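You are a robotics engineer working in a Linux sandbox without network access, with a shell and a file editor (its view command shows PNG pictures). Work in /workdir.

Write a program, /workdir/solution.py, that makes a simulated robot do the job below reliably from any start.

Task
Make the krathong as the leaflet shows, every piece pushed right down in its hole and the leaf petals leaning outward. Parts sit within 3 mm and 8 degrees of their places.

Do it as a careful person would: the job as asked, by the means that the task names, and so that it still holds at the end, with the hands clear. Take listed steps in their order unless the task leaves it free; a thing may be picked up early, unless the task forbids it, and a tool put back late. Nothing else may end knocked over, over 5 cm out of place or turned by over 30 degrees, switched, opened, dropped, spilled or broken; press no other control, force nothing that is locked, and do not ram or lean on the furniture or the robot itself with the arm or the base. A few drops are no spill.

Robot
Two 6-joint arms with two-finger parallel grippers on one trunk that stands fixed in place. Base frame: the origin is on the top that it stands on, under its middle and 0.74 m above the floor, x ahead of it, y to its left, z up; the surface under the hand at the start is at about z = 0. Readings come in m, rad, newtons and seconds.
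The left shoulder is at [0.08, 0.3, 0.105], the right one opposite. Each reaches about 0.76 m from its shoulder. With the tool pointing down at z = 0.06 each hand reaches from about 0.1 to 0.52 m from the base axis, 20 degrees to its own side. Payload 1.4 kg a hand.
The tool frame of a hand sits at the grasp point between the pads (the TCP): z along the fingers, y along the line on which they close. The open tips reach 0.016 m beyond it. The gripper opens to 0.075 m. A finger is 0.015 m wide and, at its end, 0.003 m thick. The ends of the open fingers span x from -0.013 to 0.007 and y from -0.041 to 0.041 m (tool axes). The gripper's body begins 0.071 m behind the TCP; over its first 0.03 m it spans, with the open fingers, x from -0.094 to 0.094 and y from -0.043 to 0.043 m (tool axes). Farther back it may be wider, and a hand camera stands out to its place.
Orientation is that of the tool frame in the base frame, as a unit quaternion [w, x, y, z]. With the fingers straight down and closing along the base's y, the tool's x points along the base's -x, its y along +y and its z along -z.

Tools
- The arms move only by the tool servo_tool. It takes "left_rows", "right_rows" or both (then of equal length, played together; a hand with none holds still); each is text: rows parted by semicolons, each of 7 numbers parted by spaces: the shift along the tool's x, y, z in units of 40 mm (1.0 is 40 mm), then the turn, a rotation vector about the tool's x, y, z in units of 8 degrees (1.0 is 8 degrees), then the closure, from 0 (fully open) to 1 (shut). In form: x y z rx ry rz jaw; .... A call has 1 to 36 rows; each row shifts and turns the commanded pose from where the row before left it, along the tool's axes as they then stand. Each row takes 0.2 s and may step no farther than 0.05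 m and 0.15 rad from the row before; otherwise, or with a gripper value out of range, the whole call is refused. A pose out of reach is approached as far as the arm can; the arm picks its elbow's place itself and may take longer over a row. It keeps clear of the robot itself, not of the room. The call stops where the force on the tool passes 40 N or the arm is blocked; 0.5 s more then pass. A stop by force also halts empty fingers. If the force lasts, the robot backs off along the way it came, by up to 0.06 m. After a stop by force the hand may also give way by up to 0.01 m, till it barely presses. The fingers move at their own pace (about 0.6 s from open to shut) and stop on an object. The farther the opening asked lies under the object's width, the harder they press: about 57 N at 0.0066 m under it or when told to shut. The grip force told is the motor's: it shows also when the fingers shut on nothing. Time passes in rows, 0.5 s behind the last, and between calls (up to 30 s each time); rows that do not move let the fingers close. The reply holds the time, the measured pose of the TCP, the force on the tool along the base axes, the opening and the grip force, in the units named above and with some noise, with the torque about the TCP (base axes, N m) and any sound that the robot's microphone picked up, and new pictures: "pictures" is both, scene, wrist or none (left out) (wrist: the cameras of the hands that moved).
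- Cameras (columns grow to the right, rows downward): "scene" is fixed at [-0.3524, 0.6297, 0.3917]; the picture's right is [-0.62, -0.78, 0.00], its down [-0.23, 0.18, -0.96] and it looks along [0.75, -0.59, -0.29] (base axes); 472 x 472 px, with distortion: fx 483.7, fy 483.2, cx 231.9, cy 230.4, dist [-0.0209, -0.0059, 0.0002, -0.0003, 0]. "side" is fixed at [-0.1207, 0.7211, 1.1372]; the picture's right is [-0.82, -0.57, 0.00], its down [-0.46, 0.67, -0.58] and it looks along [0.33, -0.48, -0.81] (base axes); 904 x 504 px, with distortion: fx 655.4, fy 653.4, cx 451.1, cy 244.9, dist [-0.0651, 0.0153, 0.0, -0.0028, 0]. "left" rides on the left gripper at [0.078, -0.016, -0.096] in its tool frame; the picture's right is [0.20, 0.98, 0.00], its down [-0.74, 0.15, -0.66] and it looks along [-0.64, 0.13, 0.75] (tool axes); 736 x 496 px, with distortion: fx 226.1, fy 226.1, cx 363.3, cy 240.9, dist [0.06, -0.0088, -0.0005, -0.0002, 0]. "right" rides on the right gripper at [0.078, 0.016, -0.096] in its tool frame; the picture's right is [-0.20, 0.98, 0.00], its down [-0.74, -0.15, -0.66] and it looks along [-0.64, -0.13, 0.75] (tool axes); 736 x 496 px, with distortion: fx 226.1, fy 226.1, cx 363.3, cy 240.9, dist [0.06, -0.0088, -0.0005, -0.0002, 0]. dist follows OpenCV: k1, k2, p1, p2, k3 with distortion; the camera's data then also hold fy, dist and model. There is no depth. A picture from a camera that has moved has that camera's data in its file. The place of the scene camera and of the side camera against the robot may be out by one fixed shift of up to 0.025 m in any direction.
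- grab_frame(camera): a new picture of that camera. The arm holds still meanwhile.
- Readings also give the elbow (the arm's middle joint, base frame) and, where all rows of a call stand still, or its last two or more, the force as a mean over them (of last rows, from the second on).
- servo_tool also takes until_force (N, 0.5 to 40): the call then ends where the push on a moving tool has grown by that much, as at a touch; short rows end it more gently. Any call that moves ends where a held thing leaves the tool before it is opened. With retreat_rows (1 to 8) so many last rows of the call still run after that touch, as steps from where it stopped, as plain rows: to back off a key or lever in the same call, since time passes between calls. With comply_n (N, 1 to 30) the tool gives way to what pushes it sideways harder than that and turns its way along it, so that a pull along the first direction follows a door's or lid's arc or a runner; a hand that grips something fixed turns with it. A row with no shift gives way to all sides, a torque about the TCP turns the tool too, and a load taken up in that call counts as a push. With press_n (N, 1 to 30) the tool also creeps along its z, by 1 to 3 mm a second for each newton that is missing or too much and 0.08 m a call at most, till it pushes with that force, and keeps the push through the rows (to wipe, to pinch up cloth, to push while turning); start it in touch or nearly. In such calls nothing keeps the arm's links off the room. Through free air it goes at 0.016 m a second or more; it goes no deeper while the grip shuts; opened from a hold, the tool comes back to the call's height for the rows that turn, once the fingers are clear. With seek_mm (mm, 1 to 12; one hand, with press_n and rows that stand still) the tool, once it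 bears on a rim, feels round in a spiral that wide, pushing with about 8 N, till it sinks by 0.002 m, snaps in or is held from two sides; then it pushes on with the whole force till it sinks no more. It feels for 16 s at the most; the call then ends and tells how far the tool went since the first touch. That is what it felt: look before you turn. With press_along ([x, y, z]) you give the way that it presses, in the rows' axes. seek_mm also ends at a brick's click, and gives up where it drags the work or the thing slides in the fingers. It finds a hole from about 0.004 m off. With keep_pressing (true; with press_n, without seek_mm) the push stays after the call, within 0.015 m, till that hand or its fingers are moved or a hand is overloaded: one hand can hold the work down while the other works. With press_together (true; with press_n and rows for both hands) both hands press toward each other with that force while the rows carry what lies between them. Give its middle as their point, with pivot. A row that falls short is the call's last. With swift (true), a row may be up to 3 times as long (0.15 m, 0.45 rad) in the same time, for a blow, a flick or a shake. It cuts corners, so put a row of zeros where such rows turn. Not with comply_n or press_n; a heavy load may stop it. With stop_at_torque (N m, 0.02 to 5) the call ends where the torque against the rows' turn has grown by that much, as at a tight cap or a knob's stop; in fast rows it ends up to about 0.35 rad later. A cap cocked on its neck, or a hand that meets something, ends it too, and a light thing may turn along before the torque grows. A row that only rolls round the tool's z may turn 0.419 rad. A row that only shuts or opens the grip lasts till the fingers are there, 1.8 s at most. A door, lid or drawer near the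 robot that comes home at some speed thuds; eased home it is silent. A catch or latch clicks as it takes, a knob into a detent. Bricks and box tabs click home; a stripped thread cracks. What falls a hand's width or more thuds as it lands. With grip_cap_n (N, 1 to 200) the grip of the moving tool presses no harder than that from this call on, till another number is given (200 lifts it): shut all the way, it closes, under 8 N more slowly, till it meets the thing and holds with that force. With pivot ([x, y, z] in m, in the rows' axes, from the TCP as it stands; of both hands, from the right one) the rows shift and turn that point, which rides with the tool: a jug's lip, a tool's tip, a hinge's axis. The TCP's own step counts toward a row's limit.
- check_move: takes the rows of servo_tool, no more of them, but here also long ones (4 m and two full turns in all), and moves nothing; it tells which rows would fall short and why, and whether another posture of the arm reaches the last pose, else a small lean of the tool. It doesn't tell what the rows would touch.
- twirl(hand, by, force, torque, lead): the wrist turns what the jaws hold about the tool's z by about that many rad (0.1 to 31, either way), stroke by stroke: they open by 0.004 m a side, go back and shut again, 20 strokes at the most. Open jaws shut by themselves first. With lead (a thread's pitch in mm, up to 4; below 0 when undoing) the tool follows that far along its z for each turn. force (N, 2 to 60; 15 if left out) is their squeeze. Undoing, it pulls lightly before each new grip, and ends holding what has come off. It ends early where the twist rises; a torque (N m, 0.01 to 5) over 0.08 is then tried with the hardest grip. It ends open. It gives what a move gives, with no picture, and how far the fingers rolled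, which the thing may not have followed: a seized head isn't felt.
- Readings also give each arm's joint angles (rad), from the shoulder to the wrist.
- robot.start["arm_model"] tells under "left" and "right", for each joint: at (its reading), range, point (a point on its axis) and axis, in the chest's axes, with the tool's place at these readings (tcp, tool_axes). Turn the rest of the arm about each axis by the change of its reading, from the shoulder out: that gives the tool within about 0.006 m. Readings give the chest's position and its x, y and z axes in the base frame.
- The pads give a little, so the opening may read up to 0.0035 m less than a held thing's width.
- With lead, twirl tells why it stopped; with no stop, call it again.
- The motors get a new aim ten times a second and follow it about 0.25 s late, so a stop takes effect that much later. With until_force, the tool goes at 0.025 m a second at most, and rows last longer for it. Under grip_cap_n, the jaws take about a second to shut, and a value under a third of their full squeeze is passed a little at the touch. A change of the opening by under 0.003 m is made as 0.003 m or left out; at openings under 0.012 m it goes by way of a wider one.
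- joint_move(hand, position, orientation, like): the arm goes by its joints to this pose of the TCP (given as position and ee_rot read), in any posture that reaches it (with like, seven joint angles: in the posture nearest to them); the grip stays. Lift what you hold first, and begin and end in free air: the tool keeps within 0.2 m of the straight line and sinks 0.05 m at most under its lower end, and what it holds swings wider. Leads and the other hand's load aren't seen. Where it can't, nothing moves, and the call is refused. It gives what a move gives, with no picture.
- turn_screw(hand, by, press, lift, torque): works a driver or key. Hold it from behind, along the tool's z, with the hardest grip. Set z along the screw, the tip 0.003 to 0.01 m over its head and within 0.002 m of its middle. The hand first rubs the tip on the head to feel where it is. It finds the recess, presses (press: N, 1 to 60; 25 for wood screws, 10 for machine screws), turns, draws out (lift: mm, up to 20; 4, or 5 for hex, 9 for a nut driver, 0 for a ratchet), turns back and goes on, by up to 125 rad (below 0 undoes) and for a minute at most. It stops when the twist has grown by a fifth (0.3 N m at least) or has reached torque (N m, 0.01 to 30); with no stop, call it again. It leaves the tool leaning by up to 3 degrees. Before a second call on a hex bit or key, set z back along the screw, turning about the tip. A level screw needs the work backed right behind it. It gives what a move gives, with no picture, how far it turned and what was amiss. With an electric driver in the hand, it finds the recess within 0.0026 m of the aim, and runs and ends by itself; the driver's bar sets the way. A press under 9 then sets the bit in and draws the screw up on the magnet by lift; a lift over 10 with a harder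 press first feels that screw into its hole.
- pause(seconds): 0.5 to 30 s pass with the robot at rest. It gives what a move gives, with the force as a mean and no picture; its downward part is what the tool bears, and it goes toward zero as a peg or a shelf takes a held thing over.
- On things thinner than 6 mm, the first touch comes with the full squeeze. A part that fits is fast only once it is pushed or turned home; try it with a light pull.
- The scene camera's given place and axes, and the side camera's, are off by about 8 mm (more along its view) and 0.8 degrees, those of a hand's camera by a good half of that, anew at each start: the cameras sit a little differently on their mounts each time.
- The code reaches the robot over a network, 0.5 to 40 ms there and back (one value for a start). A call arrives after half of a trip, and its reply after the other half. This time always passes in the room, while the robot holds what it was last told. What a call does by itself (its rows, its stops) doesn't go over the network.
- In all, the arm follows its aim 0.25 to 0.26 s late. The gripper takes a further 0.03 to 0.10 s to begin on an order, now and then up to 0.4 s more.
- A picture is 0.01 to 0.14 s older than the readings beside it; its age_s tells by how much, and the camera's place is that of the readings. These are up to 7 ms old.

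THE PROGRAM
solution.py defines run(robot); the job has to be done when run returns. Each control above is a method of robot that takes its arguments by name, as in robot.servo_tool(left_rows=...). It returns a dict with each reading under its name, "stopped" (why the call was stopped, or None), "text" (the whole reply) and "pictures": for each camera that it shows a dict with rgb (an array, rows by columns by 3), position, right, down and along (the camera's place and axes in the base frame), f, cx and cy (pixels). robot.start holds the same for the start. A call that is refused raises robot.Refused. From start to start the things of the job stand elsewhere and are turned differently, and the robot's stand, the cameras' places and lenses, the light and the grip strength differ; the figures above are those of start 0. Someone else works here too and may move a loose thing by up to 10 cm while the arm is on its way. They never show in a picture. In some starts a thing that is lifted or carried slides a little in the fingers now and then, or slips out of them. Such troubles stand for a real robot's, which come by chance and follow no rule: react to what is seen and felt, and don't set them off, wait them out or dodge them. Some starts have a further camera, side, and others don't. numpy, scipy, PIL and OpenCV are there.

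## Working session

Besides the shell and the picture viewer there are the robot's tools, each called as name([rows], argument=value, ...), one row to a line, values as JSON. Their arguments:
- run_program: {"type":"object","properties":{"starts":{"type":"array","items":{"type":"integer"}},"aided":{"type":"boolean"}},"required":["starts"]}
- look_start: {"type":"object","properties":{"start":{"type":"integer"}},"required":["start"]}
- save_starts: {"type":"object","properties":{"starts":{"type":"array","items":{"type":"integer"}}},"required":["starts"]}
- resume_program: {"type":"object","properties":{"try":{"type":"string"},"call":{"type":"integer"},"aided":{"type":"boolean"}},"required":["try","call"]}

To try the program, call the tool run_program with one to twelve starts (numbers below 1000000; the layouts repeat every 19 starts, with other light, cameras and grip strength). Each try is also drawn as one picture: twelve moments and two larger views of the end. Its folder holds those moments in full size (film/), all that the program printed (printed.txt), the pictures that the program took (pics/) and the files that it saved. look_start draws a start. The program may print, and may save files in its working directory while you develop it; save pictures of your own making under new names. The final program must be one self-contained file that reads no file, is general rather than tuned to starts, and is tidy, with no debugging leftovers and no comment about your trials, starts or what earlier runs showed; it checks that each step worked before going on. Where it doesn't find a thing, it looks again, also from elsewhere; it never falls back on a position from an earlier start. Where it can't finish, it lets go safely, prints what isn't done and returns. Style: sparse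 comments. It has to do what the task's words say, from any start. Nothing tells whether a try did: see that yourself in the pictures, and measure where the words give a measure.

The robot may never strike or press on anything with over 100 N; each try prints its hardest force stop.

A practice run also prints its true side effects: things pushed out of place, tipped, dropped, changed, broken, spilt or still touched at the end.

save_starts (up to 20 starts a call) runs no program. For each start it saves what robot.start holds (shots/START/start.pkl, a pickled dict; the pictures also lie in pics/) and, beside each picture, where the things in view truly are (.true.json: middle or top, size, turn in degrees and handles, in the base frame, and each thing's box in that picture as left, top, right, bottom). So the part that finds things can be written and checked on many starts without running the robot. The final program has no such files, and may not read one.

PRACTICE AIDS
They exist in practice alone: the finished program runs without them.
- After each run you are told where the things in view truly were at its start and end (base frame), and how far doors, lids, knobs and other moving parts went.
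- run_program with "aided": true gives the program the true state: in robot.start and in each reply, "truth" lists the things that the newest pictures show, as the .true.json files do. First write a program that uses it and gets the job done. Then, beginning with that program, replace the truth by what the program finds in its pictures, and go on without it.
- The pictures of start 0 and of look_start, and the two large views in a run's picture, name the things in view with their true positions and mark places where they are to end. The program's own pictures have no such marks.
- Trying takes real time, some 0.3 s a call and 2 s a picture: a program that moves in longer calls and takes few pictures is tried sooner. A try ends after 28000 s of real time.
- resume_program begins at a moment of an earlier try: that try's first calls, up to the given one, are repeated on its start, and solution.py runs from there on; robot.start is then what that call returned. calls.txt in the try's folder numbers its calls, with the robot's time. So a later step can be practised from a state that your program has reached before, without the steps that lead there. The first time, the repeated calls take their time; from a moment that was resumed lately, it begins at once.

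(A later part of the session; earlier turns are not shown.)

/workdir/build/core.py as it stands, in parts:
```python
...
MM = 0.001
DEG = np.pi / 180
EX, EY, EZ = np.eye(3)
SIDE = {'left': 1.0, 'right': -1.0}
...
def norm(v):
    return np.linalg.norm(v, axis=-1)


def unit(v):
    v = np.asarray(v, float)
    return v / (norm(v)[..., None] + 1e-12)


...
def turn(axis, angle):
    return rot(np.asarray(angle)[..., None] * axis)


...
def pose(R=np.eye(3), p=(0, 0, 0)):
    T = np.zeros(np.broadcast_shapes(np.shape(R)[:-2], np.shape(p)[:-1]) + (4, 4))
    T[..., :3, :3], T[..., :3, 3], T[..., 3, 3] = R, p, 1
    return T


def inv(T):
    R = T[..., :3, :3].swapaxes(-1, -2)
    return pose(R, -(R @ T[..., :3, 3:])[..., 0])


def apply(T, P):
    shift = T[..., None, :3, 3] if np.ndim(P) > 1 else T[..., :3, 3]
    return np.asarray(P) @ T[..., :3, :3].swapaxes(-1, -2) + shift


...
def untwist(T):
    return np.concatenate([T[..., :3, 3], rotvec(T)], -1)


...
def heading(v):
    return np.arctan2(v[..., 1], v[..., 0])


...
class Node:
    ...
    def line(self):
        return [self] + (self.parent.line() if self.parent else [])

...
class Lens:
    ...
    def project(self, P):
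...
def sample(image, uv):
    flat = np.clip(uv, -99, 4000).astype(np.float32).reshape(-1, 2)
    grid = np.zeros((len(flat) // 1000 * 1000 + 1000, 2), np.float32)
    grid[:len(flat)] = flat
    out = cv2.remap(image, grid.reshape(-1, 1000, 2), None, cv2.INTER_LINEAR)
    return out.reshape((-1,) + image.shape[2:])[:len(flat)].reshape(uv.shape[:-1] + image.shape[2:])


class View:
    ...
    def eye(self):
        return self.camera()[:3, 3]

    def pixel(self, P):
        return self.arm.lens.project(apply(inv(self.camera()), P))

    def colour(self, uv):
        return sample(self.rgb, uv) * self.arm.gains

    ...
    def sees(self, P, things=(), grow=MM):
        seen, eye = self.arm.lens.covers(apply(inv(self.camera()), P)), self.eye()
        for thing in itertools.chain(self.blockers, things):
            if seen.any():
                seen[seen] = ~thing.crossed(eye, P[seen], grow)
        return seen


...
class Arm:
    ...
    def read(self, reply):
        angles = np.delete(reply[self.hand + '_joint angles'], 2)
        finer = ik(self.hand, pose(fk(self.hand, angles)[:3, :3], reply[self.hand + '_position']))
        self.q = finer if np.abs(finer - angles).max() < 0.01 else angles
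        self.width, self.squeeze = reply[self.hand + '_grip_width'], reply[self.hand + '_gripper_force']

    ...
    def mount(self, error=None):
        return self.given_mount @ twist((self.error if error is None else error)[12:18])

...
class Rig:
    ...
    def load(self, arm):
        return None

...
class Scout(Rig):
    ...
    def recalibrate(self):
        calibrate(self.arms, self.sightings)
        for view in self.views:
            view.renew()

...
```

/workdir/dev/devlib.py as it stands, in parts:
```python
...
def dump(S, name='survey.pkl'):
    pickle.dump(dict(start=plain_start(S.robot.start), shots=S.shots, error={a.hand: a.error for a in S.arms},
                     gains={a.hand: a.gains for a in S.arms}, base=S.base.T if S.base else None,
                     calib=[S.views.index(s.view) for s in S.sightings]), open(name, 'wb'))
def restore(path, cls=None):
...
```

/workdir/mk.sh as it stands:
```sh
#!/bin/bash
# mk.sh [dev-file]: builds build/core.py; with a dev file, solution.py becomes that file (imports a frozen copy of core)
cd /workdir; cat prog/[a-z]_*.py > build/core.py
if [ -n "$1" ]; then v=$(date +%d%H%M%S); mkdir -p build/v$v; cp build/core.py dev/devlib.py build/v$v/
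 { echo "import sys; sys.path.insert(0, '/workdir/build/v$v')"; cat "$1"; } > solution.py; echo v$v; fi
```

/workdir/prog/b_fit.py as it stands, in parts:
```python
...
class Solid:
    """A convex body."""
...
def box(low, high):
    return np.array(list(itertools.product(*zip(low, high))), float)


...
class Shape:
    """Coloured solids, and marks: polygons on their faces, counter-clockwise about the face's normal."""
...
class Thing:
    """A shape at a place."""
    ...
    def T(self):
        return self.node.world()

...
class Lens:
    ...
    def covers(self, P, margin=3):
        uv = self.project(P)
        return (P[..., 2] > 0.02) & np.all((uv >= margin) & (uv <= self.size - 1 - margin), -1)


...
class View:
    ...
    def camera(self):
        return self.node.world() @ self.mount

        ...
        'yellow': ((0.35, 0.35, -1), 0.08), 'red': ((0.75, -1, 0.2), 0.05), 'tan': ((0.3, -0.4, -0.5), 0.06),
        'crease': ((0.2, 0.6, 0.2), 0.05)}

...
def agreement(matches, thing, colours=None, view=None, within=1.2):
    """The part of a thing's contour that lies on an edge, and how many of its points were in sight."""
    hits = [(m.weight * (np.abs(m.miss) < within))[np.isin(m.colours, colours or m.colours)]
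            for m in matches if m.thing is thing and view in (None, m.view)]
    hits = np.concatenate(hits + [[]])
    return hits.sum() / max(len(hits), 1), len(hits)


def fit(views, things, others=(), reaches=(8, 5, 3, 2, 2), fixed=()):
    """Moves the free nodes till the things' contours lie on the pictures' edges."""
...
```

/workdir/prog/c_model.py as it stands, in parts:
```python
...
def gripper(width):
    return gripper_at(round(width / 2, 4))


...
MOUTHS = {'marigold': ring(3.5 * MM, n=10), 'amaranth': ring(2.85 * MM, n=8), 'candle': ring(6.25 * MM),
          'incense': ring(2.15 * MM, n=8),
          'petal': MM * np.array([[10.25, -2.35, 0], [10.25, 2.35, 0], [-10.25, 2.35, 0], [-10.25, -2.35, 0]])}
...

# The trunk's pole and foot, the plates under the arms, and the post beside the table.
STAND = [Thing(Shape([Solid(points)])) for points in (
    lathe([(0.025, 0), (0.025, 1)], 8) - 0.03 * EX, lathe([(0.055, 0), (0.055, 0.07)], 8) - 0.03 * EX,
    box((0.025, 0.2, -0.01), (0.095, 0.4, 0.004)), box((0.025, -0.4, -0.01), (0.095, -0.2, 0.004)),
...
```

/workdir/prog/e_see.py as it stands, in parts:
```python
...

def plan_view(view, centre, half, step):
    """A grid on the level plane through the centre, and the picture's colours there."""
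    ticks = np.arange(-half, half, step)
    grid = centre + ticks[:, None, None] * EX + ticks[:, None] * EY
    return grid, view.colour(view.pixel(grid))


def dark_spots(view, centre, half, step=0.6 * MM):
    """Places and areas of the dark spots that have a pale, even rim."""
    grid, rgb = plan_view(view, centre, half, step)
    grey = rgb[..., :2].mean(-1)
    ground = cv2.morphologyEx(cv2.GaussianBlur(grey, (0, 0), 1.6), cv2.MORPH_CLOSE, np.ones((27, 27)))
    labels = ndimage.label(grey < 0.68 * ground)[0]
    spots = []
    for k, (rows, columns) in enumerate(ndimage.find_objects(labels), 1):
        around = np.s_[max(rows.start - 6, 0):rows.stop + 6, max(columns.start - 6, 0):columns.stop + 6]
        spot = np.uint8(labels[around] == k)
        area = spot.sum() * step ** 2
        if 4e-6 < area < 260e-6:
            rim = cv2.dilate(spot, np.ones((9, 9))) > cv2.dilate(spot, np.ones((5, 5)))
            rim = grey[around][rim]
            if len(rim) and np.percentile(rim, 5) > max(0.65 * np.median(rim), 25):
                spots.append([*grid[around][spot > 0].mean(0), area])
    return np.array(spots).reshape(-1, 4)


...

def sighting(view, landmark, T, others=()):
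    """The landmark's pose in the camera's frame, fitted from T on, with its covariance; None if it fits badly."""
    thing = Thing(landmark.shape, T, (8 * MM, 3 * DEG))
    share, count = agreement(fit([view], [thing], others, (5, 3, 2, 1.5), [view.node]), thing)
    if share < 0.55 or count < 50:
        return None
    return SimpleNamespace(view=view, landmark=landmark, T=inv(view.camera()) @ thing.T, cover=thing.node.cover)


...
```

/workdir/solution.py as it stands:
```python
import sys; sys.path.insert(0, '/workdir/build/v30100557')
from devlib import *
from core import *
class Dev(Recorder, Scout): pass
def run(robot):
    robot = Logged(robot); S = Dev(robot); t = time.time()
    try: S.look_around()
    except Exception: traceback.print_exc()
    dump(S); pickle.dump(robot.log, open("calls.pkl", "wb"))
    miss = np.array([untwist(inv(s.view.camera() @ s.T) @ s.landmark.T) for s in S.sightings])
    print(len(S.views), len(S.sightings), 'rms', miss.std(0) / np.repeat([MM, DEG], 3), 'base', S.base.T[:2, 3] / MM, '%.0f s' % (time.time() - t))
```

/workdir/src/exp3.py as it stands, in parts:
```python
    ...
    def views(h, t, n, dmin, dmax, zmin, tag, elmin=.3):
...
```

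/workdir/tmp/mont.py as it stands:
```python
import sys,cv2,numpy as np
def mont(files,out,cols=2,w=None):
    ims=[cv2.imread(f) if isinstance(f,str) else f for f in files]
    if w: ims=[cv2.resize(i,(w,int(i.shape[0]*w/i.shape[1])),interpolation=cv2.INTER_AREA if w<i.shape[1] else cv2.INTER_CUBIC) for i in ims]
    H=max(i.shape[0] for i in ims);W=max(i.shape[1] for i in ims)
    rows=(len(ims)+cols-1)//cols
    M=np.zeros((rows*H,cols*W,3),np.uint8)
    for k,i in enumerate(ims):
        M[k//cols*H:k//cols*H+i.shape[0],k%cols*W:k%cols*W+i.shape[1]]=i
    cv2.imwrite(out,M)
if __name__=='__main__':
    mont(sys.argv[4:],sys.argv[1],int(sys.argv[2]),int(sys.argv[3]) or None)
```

View /workdir/tmp/m.png

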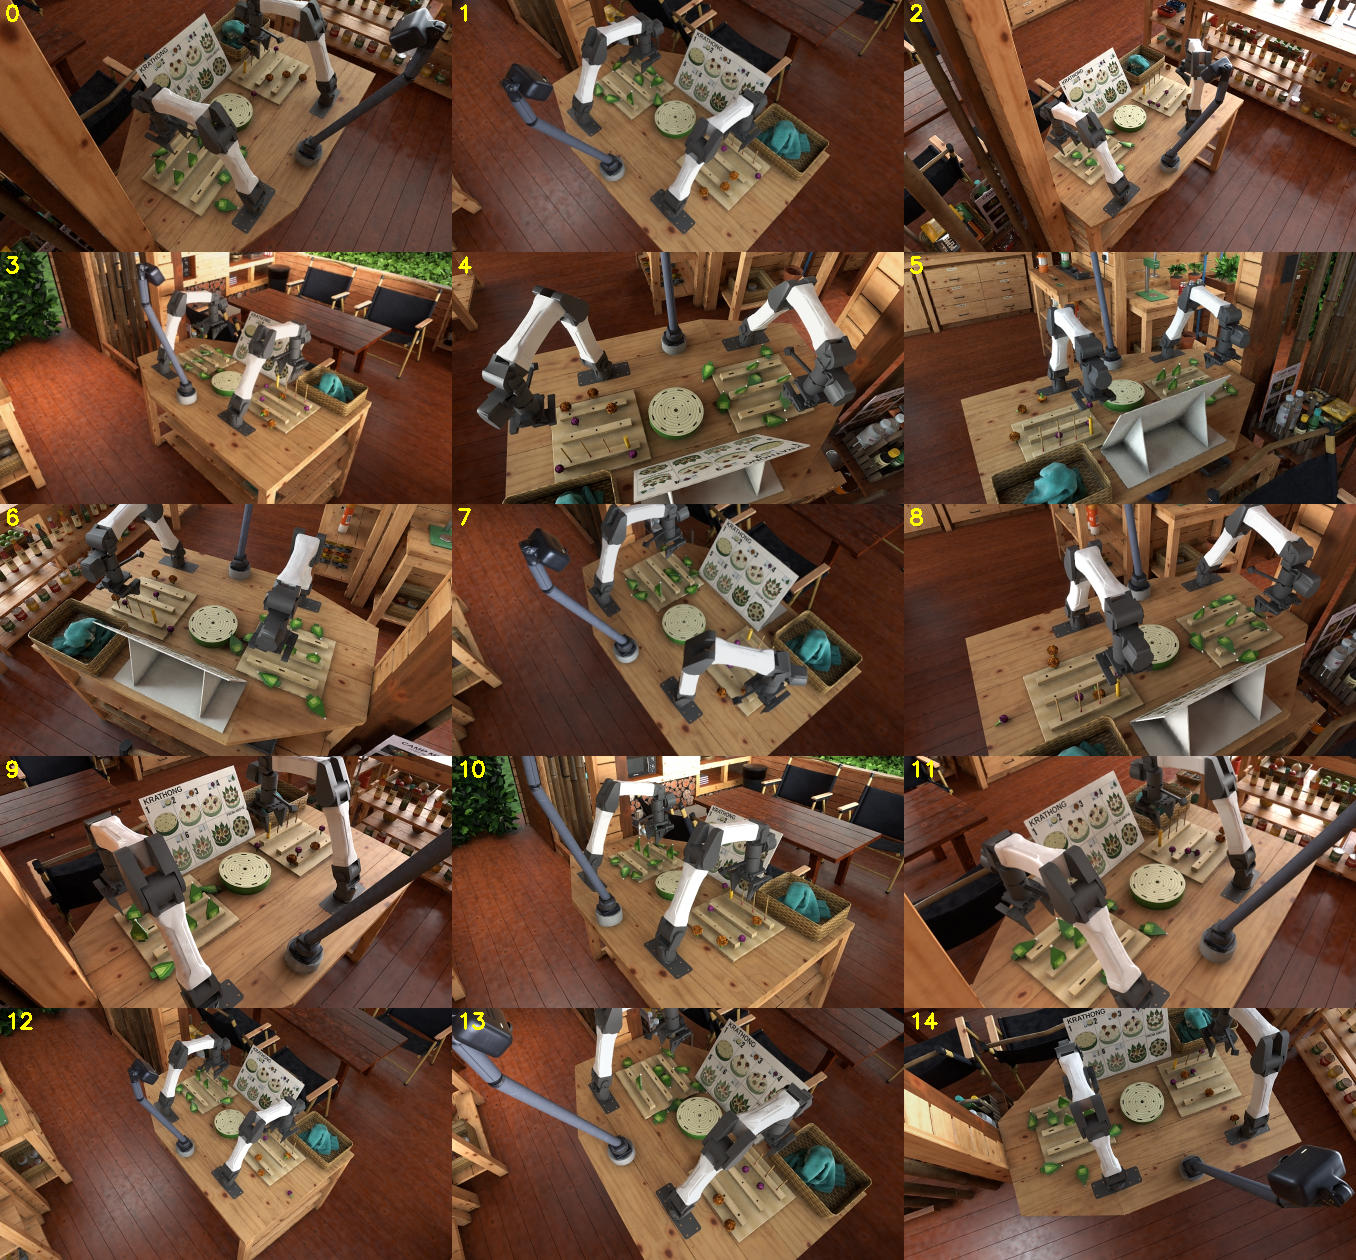

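```bash
cd /workdir; cat > tmp/hd.py <<'E'
import sys,pickle,time,glob;sys.path[:0]=['/workdir/build','/workdir/tmp','/workdir/dev']
from core import *;from devlib import *;from truth import start_truth
from mont import mont
def survey(n,cls=None): return restore(sorted(glob.glob(f'/workdir/runs/*_start{n}/survey.pkl'))[-1],cls)
def ortho(views,z,x0,x1,y0,y1,step):
    X,Y=np.meshgrid(np.arange(x1,x0,-step),np.arange(y1,y0,-step),indexing='ij');P=np.stack([X,Y,0*X+z],-1).reshape(-1,3)
    st=[]
    for v in views:
        ok=v.sees(P)&(norm(P-v.eye())<.6);c=np.full((len(P),3),np.nan,np.float32);c[ok]=v.colour(v.pixel(P[ok]));st.append(c)
    import warnings;warnings.simplefilter('ignore')
    return np.nan_to_num(np.nanmedian(st,0)).reshape(X.shape+(3,)).clip(0,255).astype(np.uint8)[...,::-1].copy()
E
cat > tmp/t4.py <<'E'
from hd import *
ims=[]
for n in (15,3,0,14,16,5):
    S=survey(n);st=.0025;im=ortho(S.views,0,-.1,.7,-.8,.85,st);px=lambda x,y:(int((.85-y)/st),int((.7-x)/st))
    for y in np.arange(-.7,.81,.1): cv2.line(im,px(-.1,y),px(-.08,y),(0,255,255));
    for y in (.5,.6): cv2.line(im,px(-.1,y),px(.7,y),(255,255,0))
    for x in np.arange(0,.61,.1): cv2.line(im,px(x,.85),px(x,.83),(0,255,255))
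    cv2.putText(im,str(n),(15,20),0,.7,(0,255,255),2);ims.append(im)
cv2.imwrite('tmp/m.png',np.vstack([np.hstack(ims[k:k+2]) for k in range(0,6,2)]))
E
PYTHONPATH=tmp python3 tmp/t4.py
```

```text
Traceback (most recent call last):
  File "/workdir/tmp/t4.py", line 1, in <module>
    from hd import *
  File "/workdir/tmp/hd.py", line 2, in <module>
    from core import *;from devlib import *;from truth import start_truth
    ^^^^^^^^^^^^^^^^^^
  File "/workdir/build/core.py", line 6, in <module>
    import cv2
ModuleNotFoundError: No module named 'cv2'
```

View /workdir/tmp/m.png

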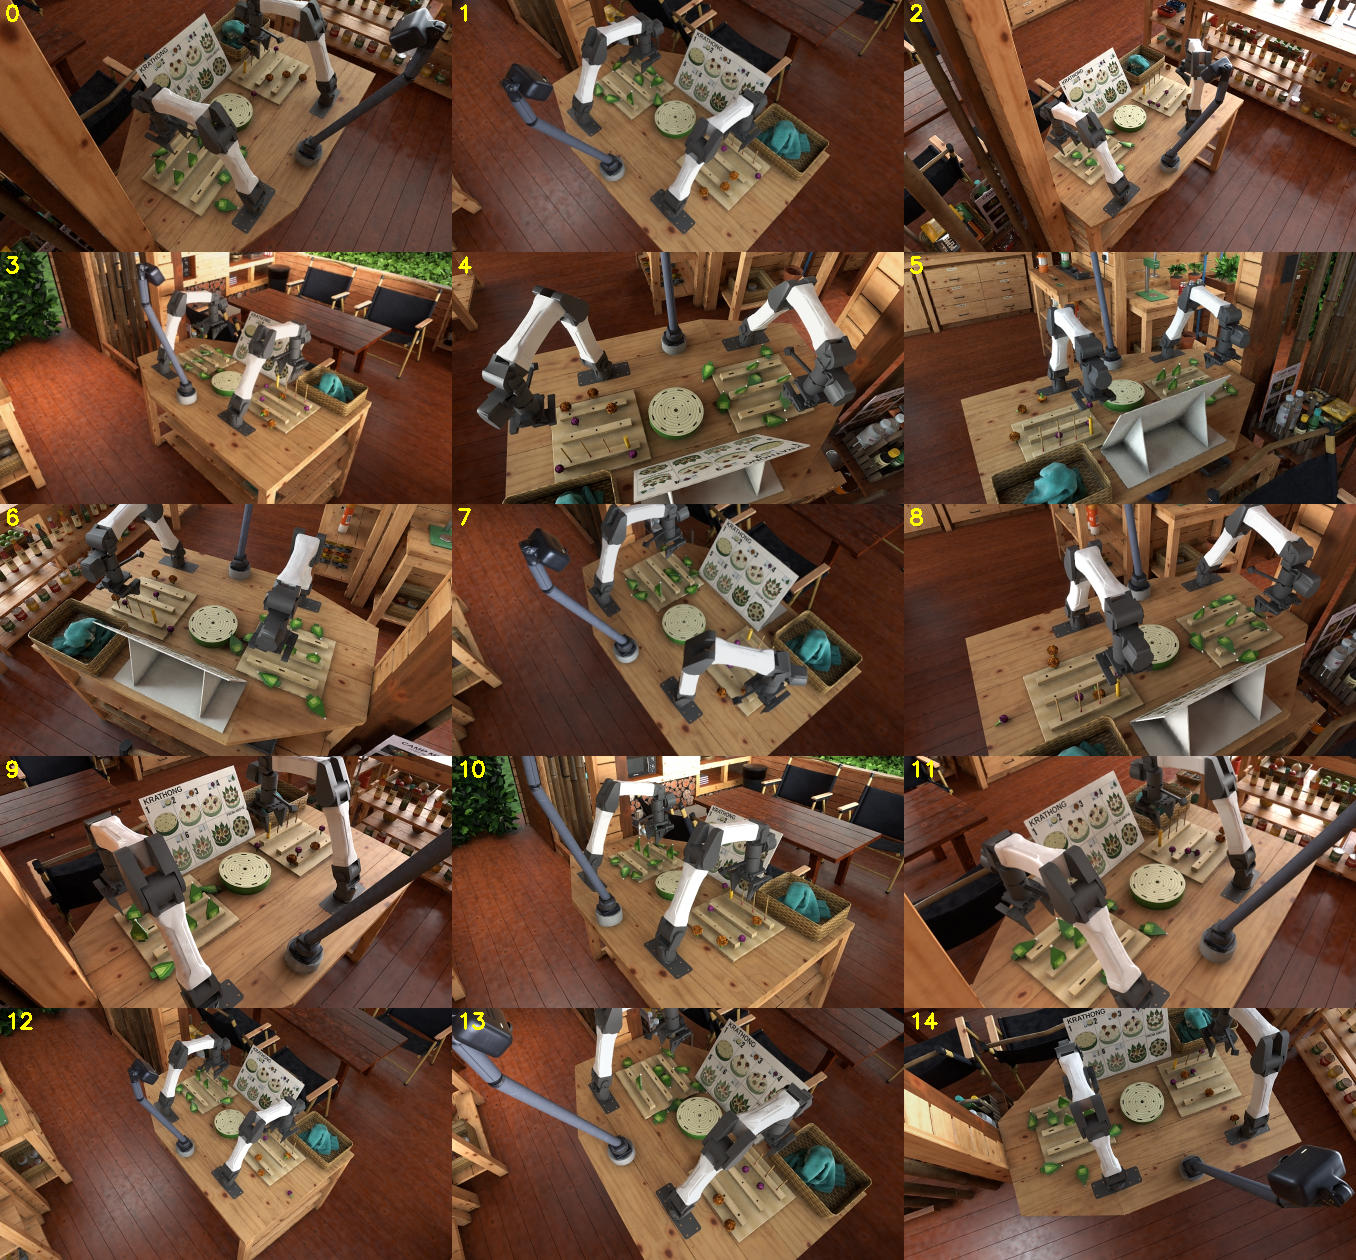

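```bash
cd /workdir; python3 tmp/t4.py && echo ok
```

```text
ok
```

View /workdir/tmp/m.png

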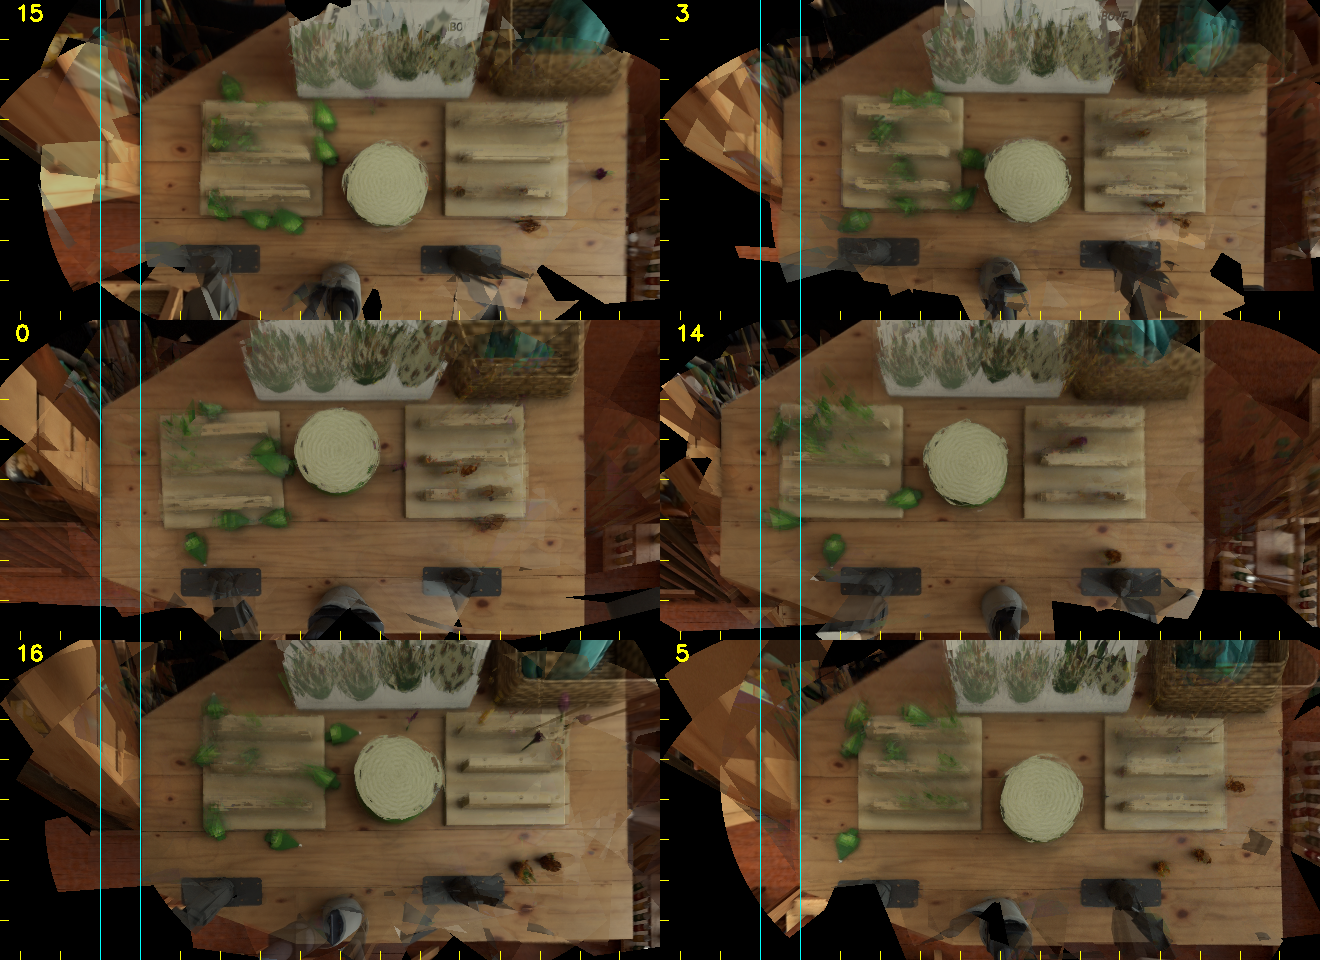

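```bash
cd /workdir; cat > tmp/t5.py <<'E'
from hd import *
def meet(eye_a, ray_a, eye_b, ray_b):
    """Where two rays pass nearest to each other, and by what angle they miss."""
    d, c = eye_b - eye_a, (ray_a * ray_b).sum(-1)
    u, v = (ray_a * d).sum(-1), (ray_b * d).sum(-1)
    s, t = (u - c * v) / (1 - c * c + 1e-9), (c * u - v) / (1 - c * c + 1e-9)
    a, b = eye_a + s[..., None] * ray_a, eye_b + t[..., None] * ray_b
    return (a + b) / 2, np.where((s > 0.05) & (t > 0.05) & (c < 0.99), norm(a - b) / np.abs(s + t), 1)
def feature_points(views):
    sift, found = cv2.SIFT_create(2500, contrastThreshold=0.012), []
    for view in views:
        keys, codes = sift.detectAndCompute(cv2.cvtColor(view.rgb, cv2.COLOR_RGB2GRAY), None)
        rays = view.ray([key.pt for key in keys])
        k = view.sees(view.eye() + 0.3 * rays) & (rays[:, 0] > 0.1)
        found.append((view.eye(), rays[k], unit(np.sqrt(codes[k])).astype(np.float32)))
    points=[]
    for (i,(eye_a, rays_a, codes_a)), (j,(eye_b, rays_b, codes_b)) in itertools.combinations(enumerate(found), 2):
        if len(rays_a) and len(rays_b):
            alike = codes_a @ codes_b.T
            a = np.flatnonzero(alike.argmax(0)[alike.argmax(1)] == np.arange(len(alike)))
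            b = alike.argmax(1)[a]
            P, miss = meet(eye_a, rays_a[a], eye_b, rays_b[b])
            points.append(P[(miss < 0.004) & (alike[a, b] > 0.88)])
    return np.vstack(points)
ims=[]
for n in (15,0,14,16):
    S=survey(n);t=time.time();P=feature_points(S.views);P=P[(P[:,2]>.015)&(P[:,2]<.45)&(P[:,0]<.8)]
    c=np.array([len(a) for a in cKDTree(P).query_ball_point(P,.015)]);print(len(P),(c>3).sum(),time.time()-t)
    st=.0025;im=ortho(S.views[::2],0,0,.8,-.8,.85,st)//2;px=lambda x,y:(int((.85-y)/st),int((.8-x)/st))
    col=cv2.applyColorMap(np.uint8((P[:,2]/.33).clip(0,1)*255)[:,None],cv2.COLORMAP_JET)[:,0]
    for p,k,cc in zip(P,c,col): cv2.circle(im,px(*p[:2]),1 if k>3 else 0,tuple(map(int,cc)),-1)
    ims.append(im)
cv2.imwrite('tmp/m.png',np.vstack([np.hstack(ims[k:k+2]) for k in range(0,4,2)]))
E
python3 tmp/t5.py
```

```text
15944 14641 5.727143049240112
25796 24403 7.264183521270752
14219 12998 5.661812782287598
20384 19112 6.3756935596466064
```

View /workdir/tmp/m.png

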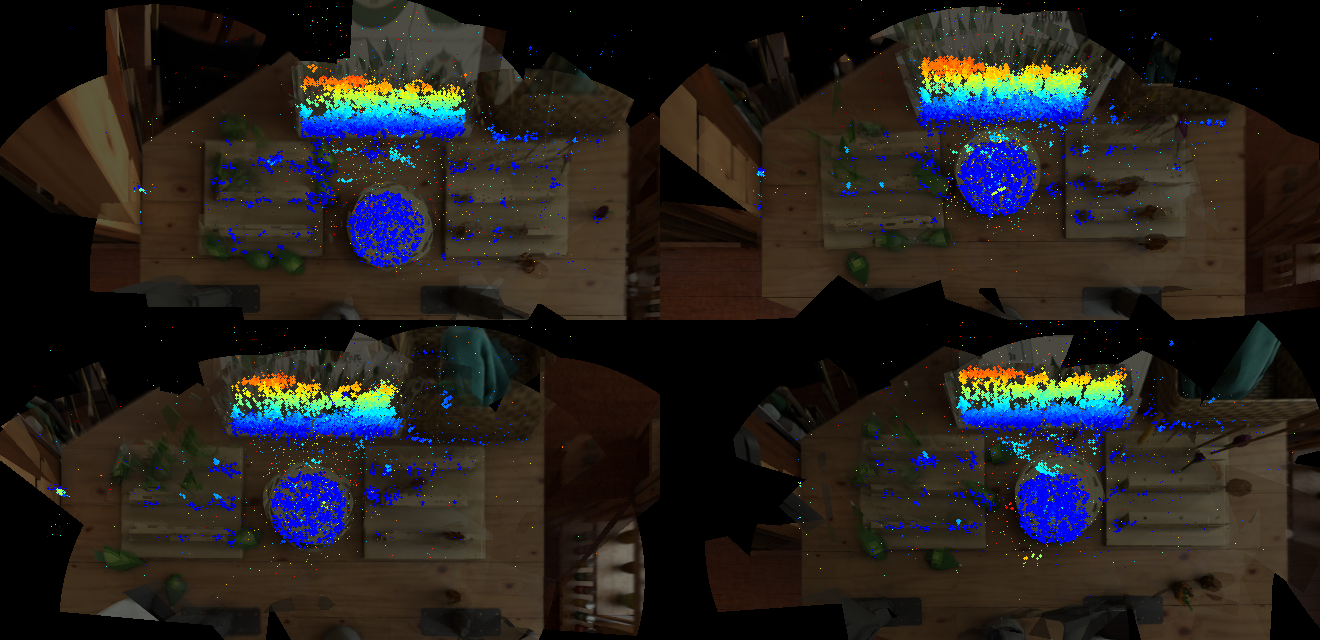

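```bash
cd /workdir; cat > tmp/t6.py <<'E'
from hd import *
S=survey(15);st=.0006;ims=[]
for (y0,y1,vs) in ((0.02,.38,S.views[6:14]),(-.59,-.23,S.views[20:])):
    im=ortho(vs,.028,.13,.49,y0,y1,st);im=(255*(im/200.).clip(0,1)**.8).astype(np.uint8);px=lambda x,y:(int((y1-y)/st),int((.49-x)/st))
    for y in np.arange(round(y0,2),y1,.02): cv2.line(im,px(.13,y),px(.136,y),(0,255,255));cv2.putText(im,'%d'%round(y*100),px(.138,y+.006),0,.35,(0,255,255))
    for x in np.arange(.14,.49,.02): cv2.line(im,px(x,y1),px(x,y1-.006),(0,255,255));cv2.putText(im,'%d'%round(x*100),px(x-.002,y1-.007),0,.35,(0,255,255))
    ims.append(im[:600,:600])
cv2.imwrite('tmp/m.png',np.hstack(ims))
E
python3 tmp/t6.py
```

```text
(no output)
```

View /workdir/tmp/m.png

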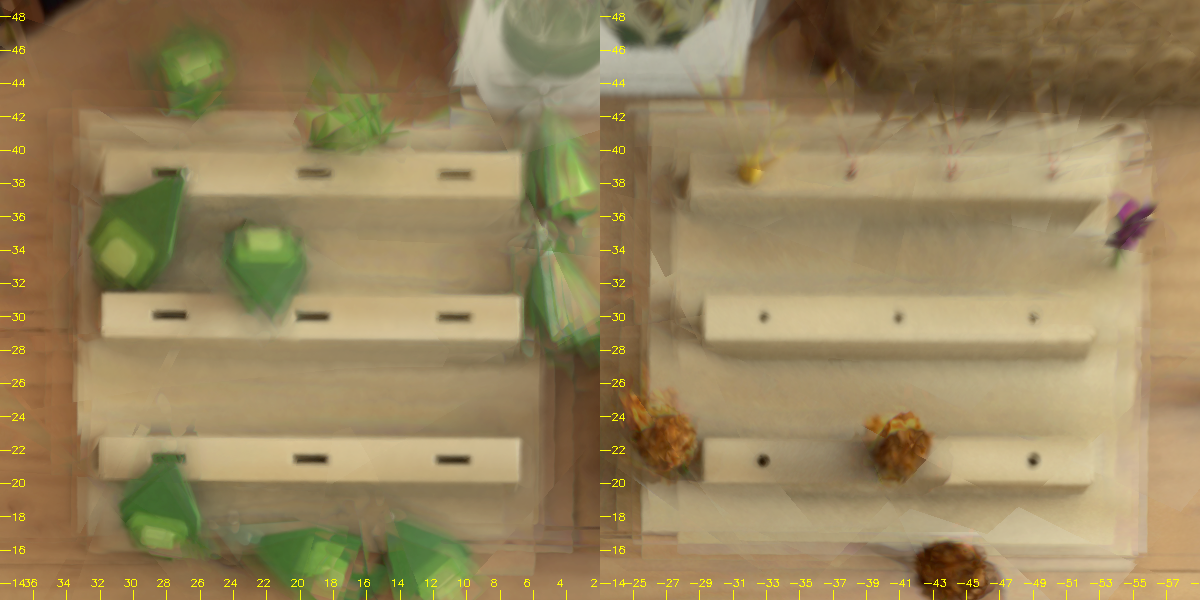

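```bash
cd /workdir; python3 - <<'E'
s=open('prog/c_model.py').read()
s=s.replace('''

# The trunk's pole''','''

BOARD, RACK_TOP = MM * np.array([140, 150, 8]), 28 * MM
# A rack's bars, from the near one on: length, the kind of each hole, and the holes' spacing.
RACKS = {'left': [(250 * MM, ['petal'] * 3, 85 * MM)] * 3,
         'right': [(232 * MM, ['marigold'] * 3, 81 * MM), (232 * MM, ['amaranth'] * 3, 81 * MM),
                   (254 * MM, ['incense'] * 3 + ['candle'], 60 * MM)]}


@functools.lru_cache(None)
def rack_shape(side):
    solids, marks = [Solid(box(-BOARD * [1, 1, 0], BOARD), 'pale')], []
    for x, (length, kinds, spacing) in zip((-85 * MM, 0, 85 * MM), RACKS[side]):
        top = np.array([[1, 1, 0], [-1, 1, 0], [-1, -1, 0], [1, -1, 0]]) * [13 * MM, length / 2, 0] + [x, 0, RACK_TOP]
        solids.append(Solid(np.vstack([top, top * [1, 1, 0]])))
        marks.append((top, EZ, 'light'))
        for k, kind in enumerate(kinds):
            hole = pose(turn(EZ, -np.pi / 2), (x, (k - (len(kinds) - 1) / 2) * spacing, RACK_TOP))
            marks.append((apply(hole, MOUTHS[kind]), EZ, 'dark'))
    return Shape(solids, marks, 7 * MM)


# The trunk's pole''')
open('prog/c_model.py','w').write(s)
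s=open('prog/b_fit.py').read()
s=s.replace("""        'crease': ((0.2, 0.6, 0.2), 0.05)}""","""        'pale': ((-0.75, 1, 0), 0.05), 'crease': ((0.2, 0.6, 0.2), 0.05)}""")
open('prog/b_fit.py','w').write(s)
s=open('prog/e_see.py').read()
s=s.replace('''def plan_view(view, centre, half, step):
    """A grid on the level plane through the centre, and the picture's colours there."""
    ticks = np.arange(-half, half, step)
    grid = centre + ticks[:, None, None] * EX + ticks[:, None] * EY
    return grid, view.colour(view.pixel(grid))
''','''def level_grid(centre, half, step):
    ticks = np.arange(-half, half, step)
    return centre + ticks[:, None, None] * EX + ticks[:, None] * EY
''').replace('''    grid, rgb = plan_view(view, centre, half, step)
    grey = rgb[..., :2].mean(-1)
''','''    grid = level_grid(centre, half, step)
    grey = view.colour(view.pixel(grid))[..., :2].mean(-1)
''')
s=s.replace('''def sighting(''','''def locate_rack(views, side):
    """The rack on this side: the pale oblong of its board first, then its edges and holes."""
    step = 4 * MM
    grid = level_grid([0.33, 0.3 * SIDE[side], BOARD[2]], 0.38, step)
    P, votes, count = grid.reshape(-1, 3), 0, 0
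    for view in views:
        red, green, blue = view.colour(view.pixel(P)).T + 1
        seen = view.sees(P) & (green < 1.04 * red) & (norm(P - view.eye()) < 0.55)
        votes, count = votes + seen * np.tanh((green / red - 0.82) / 0.04), count + seen
    pale = np.float32(votes / (count + 1)).reshape(grid.shape[:2])
    pale[grid[..., 1] * SIDE[side] < -0.02] = 0
    best = -np.inf, None
    for R in turn(EZ, DEG * np.arange(-20, 21, 2)):
        beyond = (np.abs(level_grid(0, 0.24, step) @ R)[..., :2] - BOARD[:2]).max(-1)
        score = cv2.filter2D(pale, -1, np.where(beyond < 0, 0.3 + (beyond > -0.02), -1.0 * (beyond < 0.02)))
        if score.max() > best[0]:
            best = score.max(), pose(R, P[score.argmax()] * [1, 1, 0])
    rack = Thing(rack_shape(side), best[1], ((0.01, 0.01, 0.001), (0.001, 0.001, 0.05)))
    matches = fit(views, [rack], reaches=(7, 4, 3, 2), fixed=[view.node for view in views])
    return rack if agreement(matches, rack, within=2)[0] > 0.2 else None


def sighting(''')
open('prog/e_see.py','w').write(s)
E
./mk.sh; cat > tmp/t7.py <<'E'
from hd import *
import warnings;warnings.simplefilter('ignore')
acc={}
for n in (0,1,2,3,5,7,10,13,14,15,16):
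    S=survey(n);out=[n]
    for side in SIDE:
        V=[v for v in S.views if v.arm.hand==side];t=time.time();r=locate_rack(V,side)
        if r is None: out.append('none');continue
        out.append((r.T[:2,3]*1e3).round(),);out.append(round(heading(r.T[:,0])/DEG,1))
        m=fit(V,[r],reaches=(4,3,2,1.5));out.append(round(agreement(m,r)[0],2))
        for z in (.028,.008):
            g=np.arange(.17,-.17,-.0006);X,Y=np.meshgrid(g,g,indexing='ij');P=apply(r.T,np.stack([X,Y,0*X+z],-1).reshape(-1,3))
            for v in V[6:]:
                ok=v.arm.lens.covers(apply(inv(v.camera()),P))&(norm(P-v.eye())<.42);c=v.colour(v.pixel(P));ok&=(c[:,1]<1.02*c[:,0])&(c[:,0]>1.2*c[:,2])
                a=acc.setdefault((side,z),[0,0]);a[0]=a[0]+c*ok[:,None];a[1]=a[1]+ok
    print(*out,'%.1f'%(time.time()-t))
pickle.dump(acc,open('tmp/racks.pkl','wb'))
ims=[(255*((a/(b[:,None]+1e-6)-50)/130).clip(0,1)).reshape(len(g),len(g),3)[...,::-1].astype(np.uint8) for a,b in acc.values()]
cv2.imwrite('tmp/m.png',np.vstack([np.hstack(ims[:2]),np.hstack(ims[2:])]))
E
python3 tmp/t7.py
```

```text
0 [323. 295.] 2.8 0.64 [ 343. -308.] 0.0 0.71 1.4
1 [345. 299.] 0.3 0.7 [ 349. -304.] 0.2 0.68 1.4
2 [341. 201.] 0.8 0.69 [ 338. -412.] 5.9 0.72 1.3
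3 [315. 243.] -0.6 0.74 [ 310. -357.] -0.4 0.75 1.3
5 [364. 198.] -0.2 0.65 [ 365. -406.] 0.2 0.75 1.3
7 [366. 243.] -0.2 0.78 [ 363. -359.] -0.3 0.71 1.4
10 [362. 291.] -0.6 0.66 [ 358. -312.] -0.3 0.79 1.4
13 [306. 225.] -2.2 0.7 [ 307. -366.] -1.2 0.71 1.5
14 [343. 394.] -0.2 0.64 [ 343. -208.] -0.2 0.71 1.3
15 [300. 194.] -0.4 0.73 [ 299. -409.] -0.3 0.69 1.3
16 [365. 191.] 0.3 0.72 [ 375. -409.] 0.1 0.72 1.3
```

View /workdir/tmp/m.png

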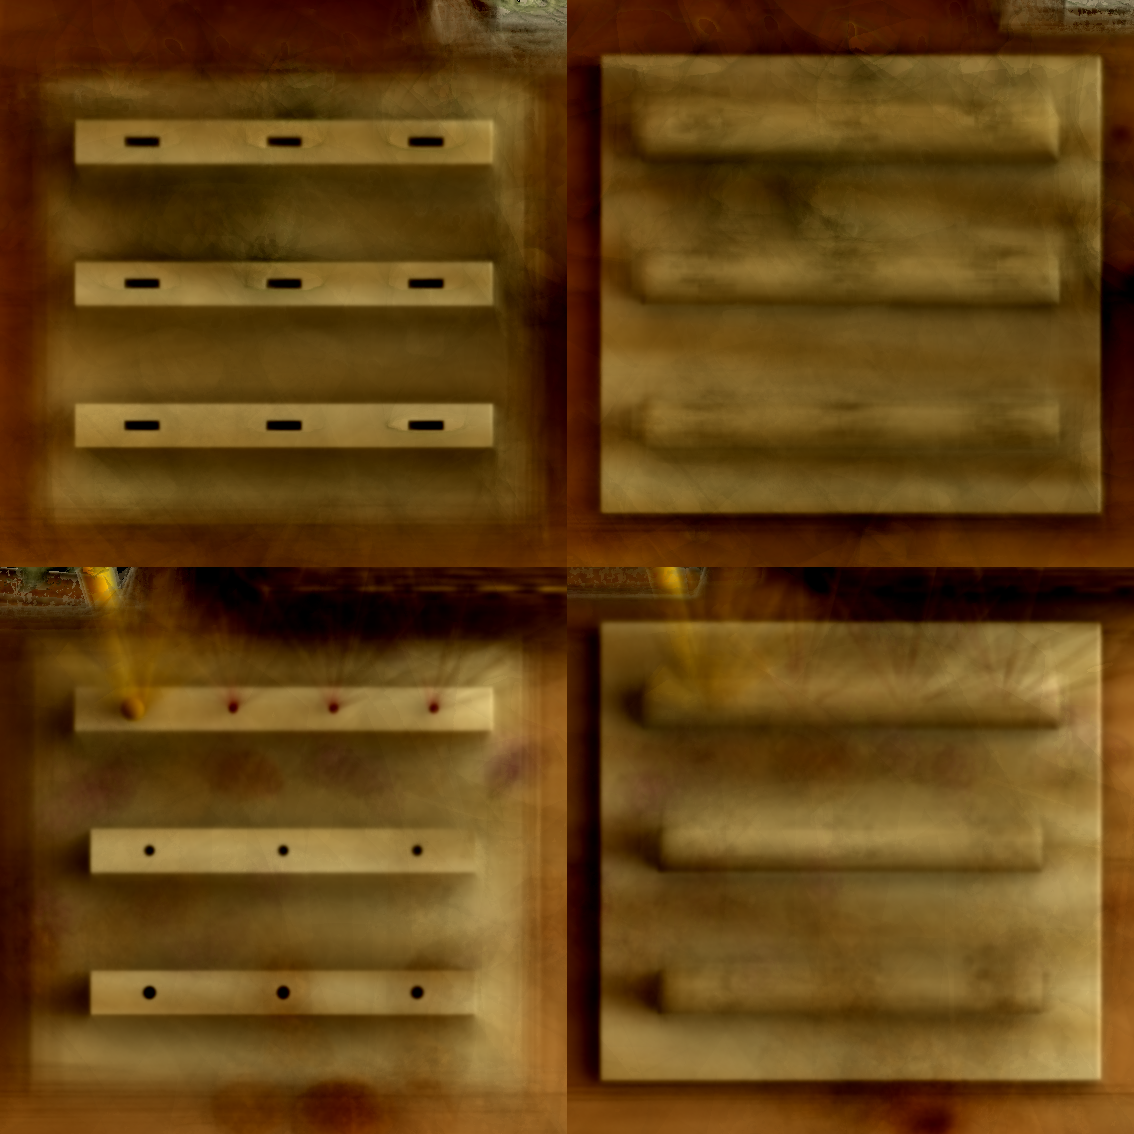

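```bash
cd /workdir; sed -i 's/np.array(\[140, 150, 8\])/np.array([137, 150, 8])/; s/(232 \* MM, \[.marigold.\] \* 3, 81 \* MM), (232 \* MM, \[.amaranth.\] \* 3, 81 \* MM)/(230 * MM, ['"'marigold'"'] * 3, 80 * MM), (230 * MM, ['"'amaranth'"'] * 3, 80 * MM)/; s/(254 \* MM/(250 * MM/' prog/c_model.py; grep -n "RACKS = " -A3 prog/c_model.py; ./mk.sh; cat > tmp/t8.py <<'E'
from hd import *
D={}
for n in (0,1,2,3,5,7,10,13,14,15,16):
    S=survey(n)
    racks={}
    for side in SIDE:
        V=[v for v in S.views if v.arm.hand==side];racks[side]=locate_rack(V,side)
    S.sightings=[s for s in (sighting(v,S.base,S.base.T) for v in S.views) if s]
    e0=[a.mount() for a in S.arms];nb=len(S.sightings);S.recalibrate()
    S.sightings+=[s for s in (sighting(v,r,r.T) for v in S.views for r in racks.values()) if s]
    S.recalibrate()
    miss = np.array([untwist(inv(s.view.camera() @ s.T) @ s.landmark.T) for s in S.sightings])/ np.repeat([MM, DEG], 3)
    print(n,nb,len(miss),np.median(abs(miss),0),[(untwist(inv(m)@a.mount())[:3]*1e3).round(1) for m,a in zip(e0,S.arms)],(S.left.error[12:15]*1e3).round(1),(S.right.error[12:15]*1e3).round(1))
    for a in S.arms:
        im=np.mean([v.rgb for v in S.views if v.arm is a],0)*a.gains
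        D[n,a.hand]=dict(im=im.astype(np.float32),mount=a.mount(),given=a.given_mount,lens=a.lens,width=a.width,error=a.error)
pickle.dump(D,open('tmp/self.pkl','wb'))
E
python3 tmp/t8.py; cat > tmp/t9.py <<'E'
from hd import *
D=pickle.load(open('tmp/self.pkl','rb'));ims=[]
for hand in SIDE:
    ref=D[0,hand]['given'];u,v=np.meshgrid(np.arange(-.95,.95,.0029),np.arange(-.3,.85,.0029));ray=unit(np.stack([u,v,u*0+1],-1))
    P=apply(ref,(ray*.135).reshape(-1,3));acc=0
    for (n,h),d in D.items():
        if h==hand: acc=acc+sample(d['im'],d['lens'].project(apply(inv(d['mount']),P))).reshape(u.shape+(3,))/11
    im=(255*(acc/140).clip(0,1)**.7).astype(np.uint8)[...,::-1].copy()
    for so in gripper(.0749).solids[1:]:
        for p in so.points:
            p=apply(inv(ref),p);cv2.circle(im,(int((p[0]/p[2]+.95)/.0029),int((p[1]/p[2]+.3)/.0029)),2,(0,255,255),-1)
    ims.append(im)
cv2.imwrite('tmp/m.png',np.hstack(ims))
E
python3 tmp/t9.py
```

```text
65:RACKS = {'left': [(250 * MM, ['petal'] * 3, 85 * MM)] * 3,
66-         'right': [(230 * MM, ['marigold'] * 3, 80 * MM), (230 * MM, ['amaranth'] * 3, 80 * MM),
67-                   (250 * MM, ['incense'] * 3 + ['candle'], 60 * MM)]}
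68-
0 22 60 [0.8  0.77 0.51 0.12 0.14 0.14] [array([ 0.3, -0.3,  0.5]), array([-0.2,  0.2, -0.8])] [-1.4  2.2  0.2] [ -2.8   1.9 -12.4]
1 25 65 [0.52 0.59 0.47 0.1  0.11 0.07] [array([-0.1, -0.4, -0.4]), array([ 0. , -0.1, -0.1])] [-2.6  1.5 -0.2] [ -5.1   1.2 -16.3]
2 22 60 [0.54 0.81 0.55 0.17 0.14 0.11] [array([-0.1,  0. ,  0.2]), array([ 0. , -0.4,  0.2])] [ 3.6  1.6 -8.2] [-2.5  0.6 -6.4]
3 20 58 [0.5  0.83 0.57 0.15 0.15 0.11] [array([ 0.1,  0.5, -1. ]), array([ 0.3, -0.1,  0.6])] [ 3.9 -0.7 -1.4] [-3.7  2.1 -7.6]
5 19 57 [1.17 0.99 0.95 0.19 0.24 0.23] [array([ 0.3, -0.4,  0.1]), array([ 0.5, -0.5, -1.6])] [ 5.4 -2.9 -2.5] [-0.5  1.3 -2.5]
7 22 62 [0.68 0.93 0.66 0.2  0.12 0.16] [array([ 0.2,  0.4, -0.9]), array([0. , 0. , 0.4])] [-1.8  1.8 -0.8] [ -1.3   2.9 -12.2]
10 21 60 [0.62 0.63 0.74 0.13 0.13 0.16] [array([-0.2, -0.2, -0.4]), array([ 0.7, -0.3,  0.4])] [-1.9 -0.2 -1.4] [-0.7  4.4  1.7]
13 21 64 [0.77 0.73 0.77 0.16 0.19 0.13] [array([ 0.2, -0.3, -0.4]), array([ 1.1,  0. , -0.9])] [ 4.4 -0.5  1.1] [-2.6  0.4 -1.6]
14 21 56 [0.68 0.52 0.55 0.13 0.07 0.12] [array([ 0.3, -1. ,  1.1]), array([0.4, 0.3, 0.3])] [ 2.2 -8.7  1.1] [-0.6 -1.  -3.9]
15 21 59 [0.59 0.53 0.82 0.18 0.17 0.11] [array([ 0.1, -0.7,  1.2]), array([ 0. ,  0.4, -0.4])] [ 1.3 -1.4 -3.6] [  1.2  -0.6 -10.7]
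16 24 65 [1.4  1.19 1.11 0.19 0.2  0.14] [array([ 0.3, -0.4, -0.2]), array([ 0.3, -0.8,  0.5])] [-5.3 -0.2 -1.7] [-5.2  2.6  1.2]
```

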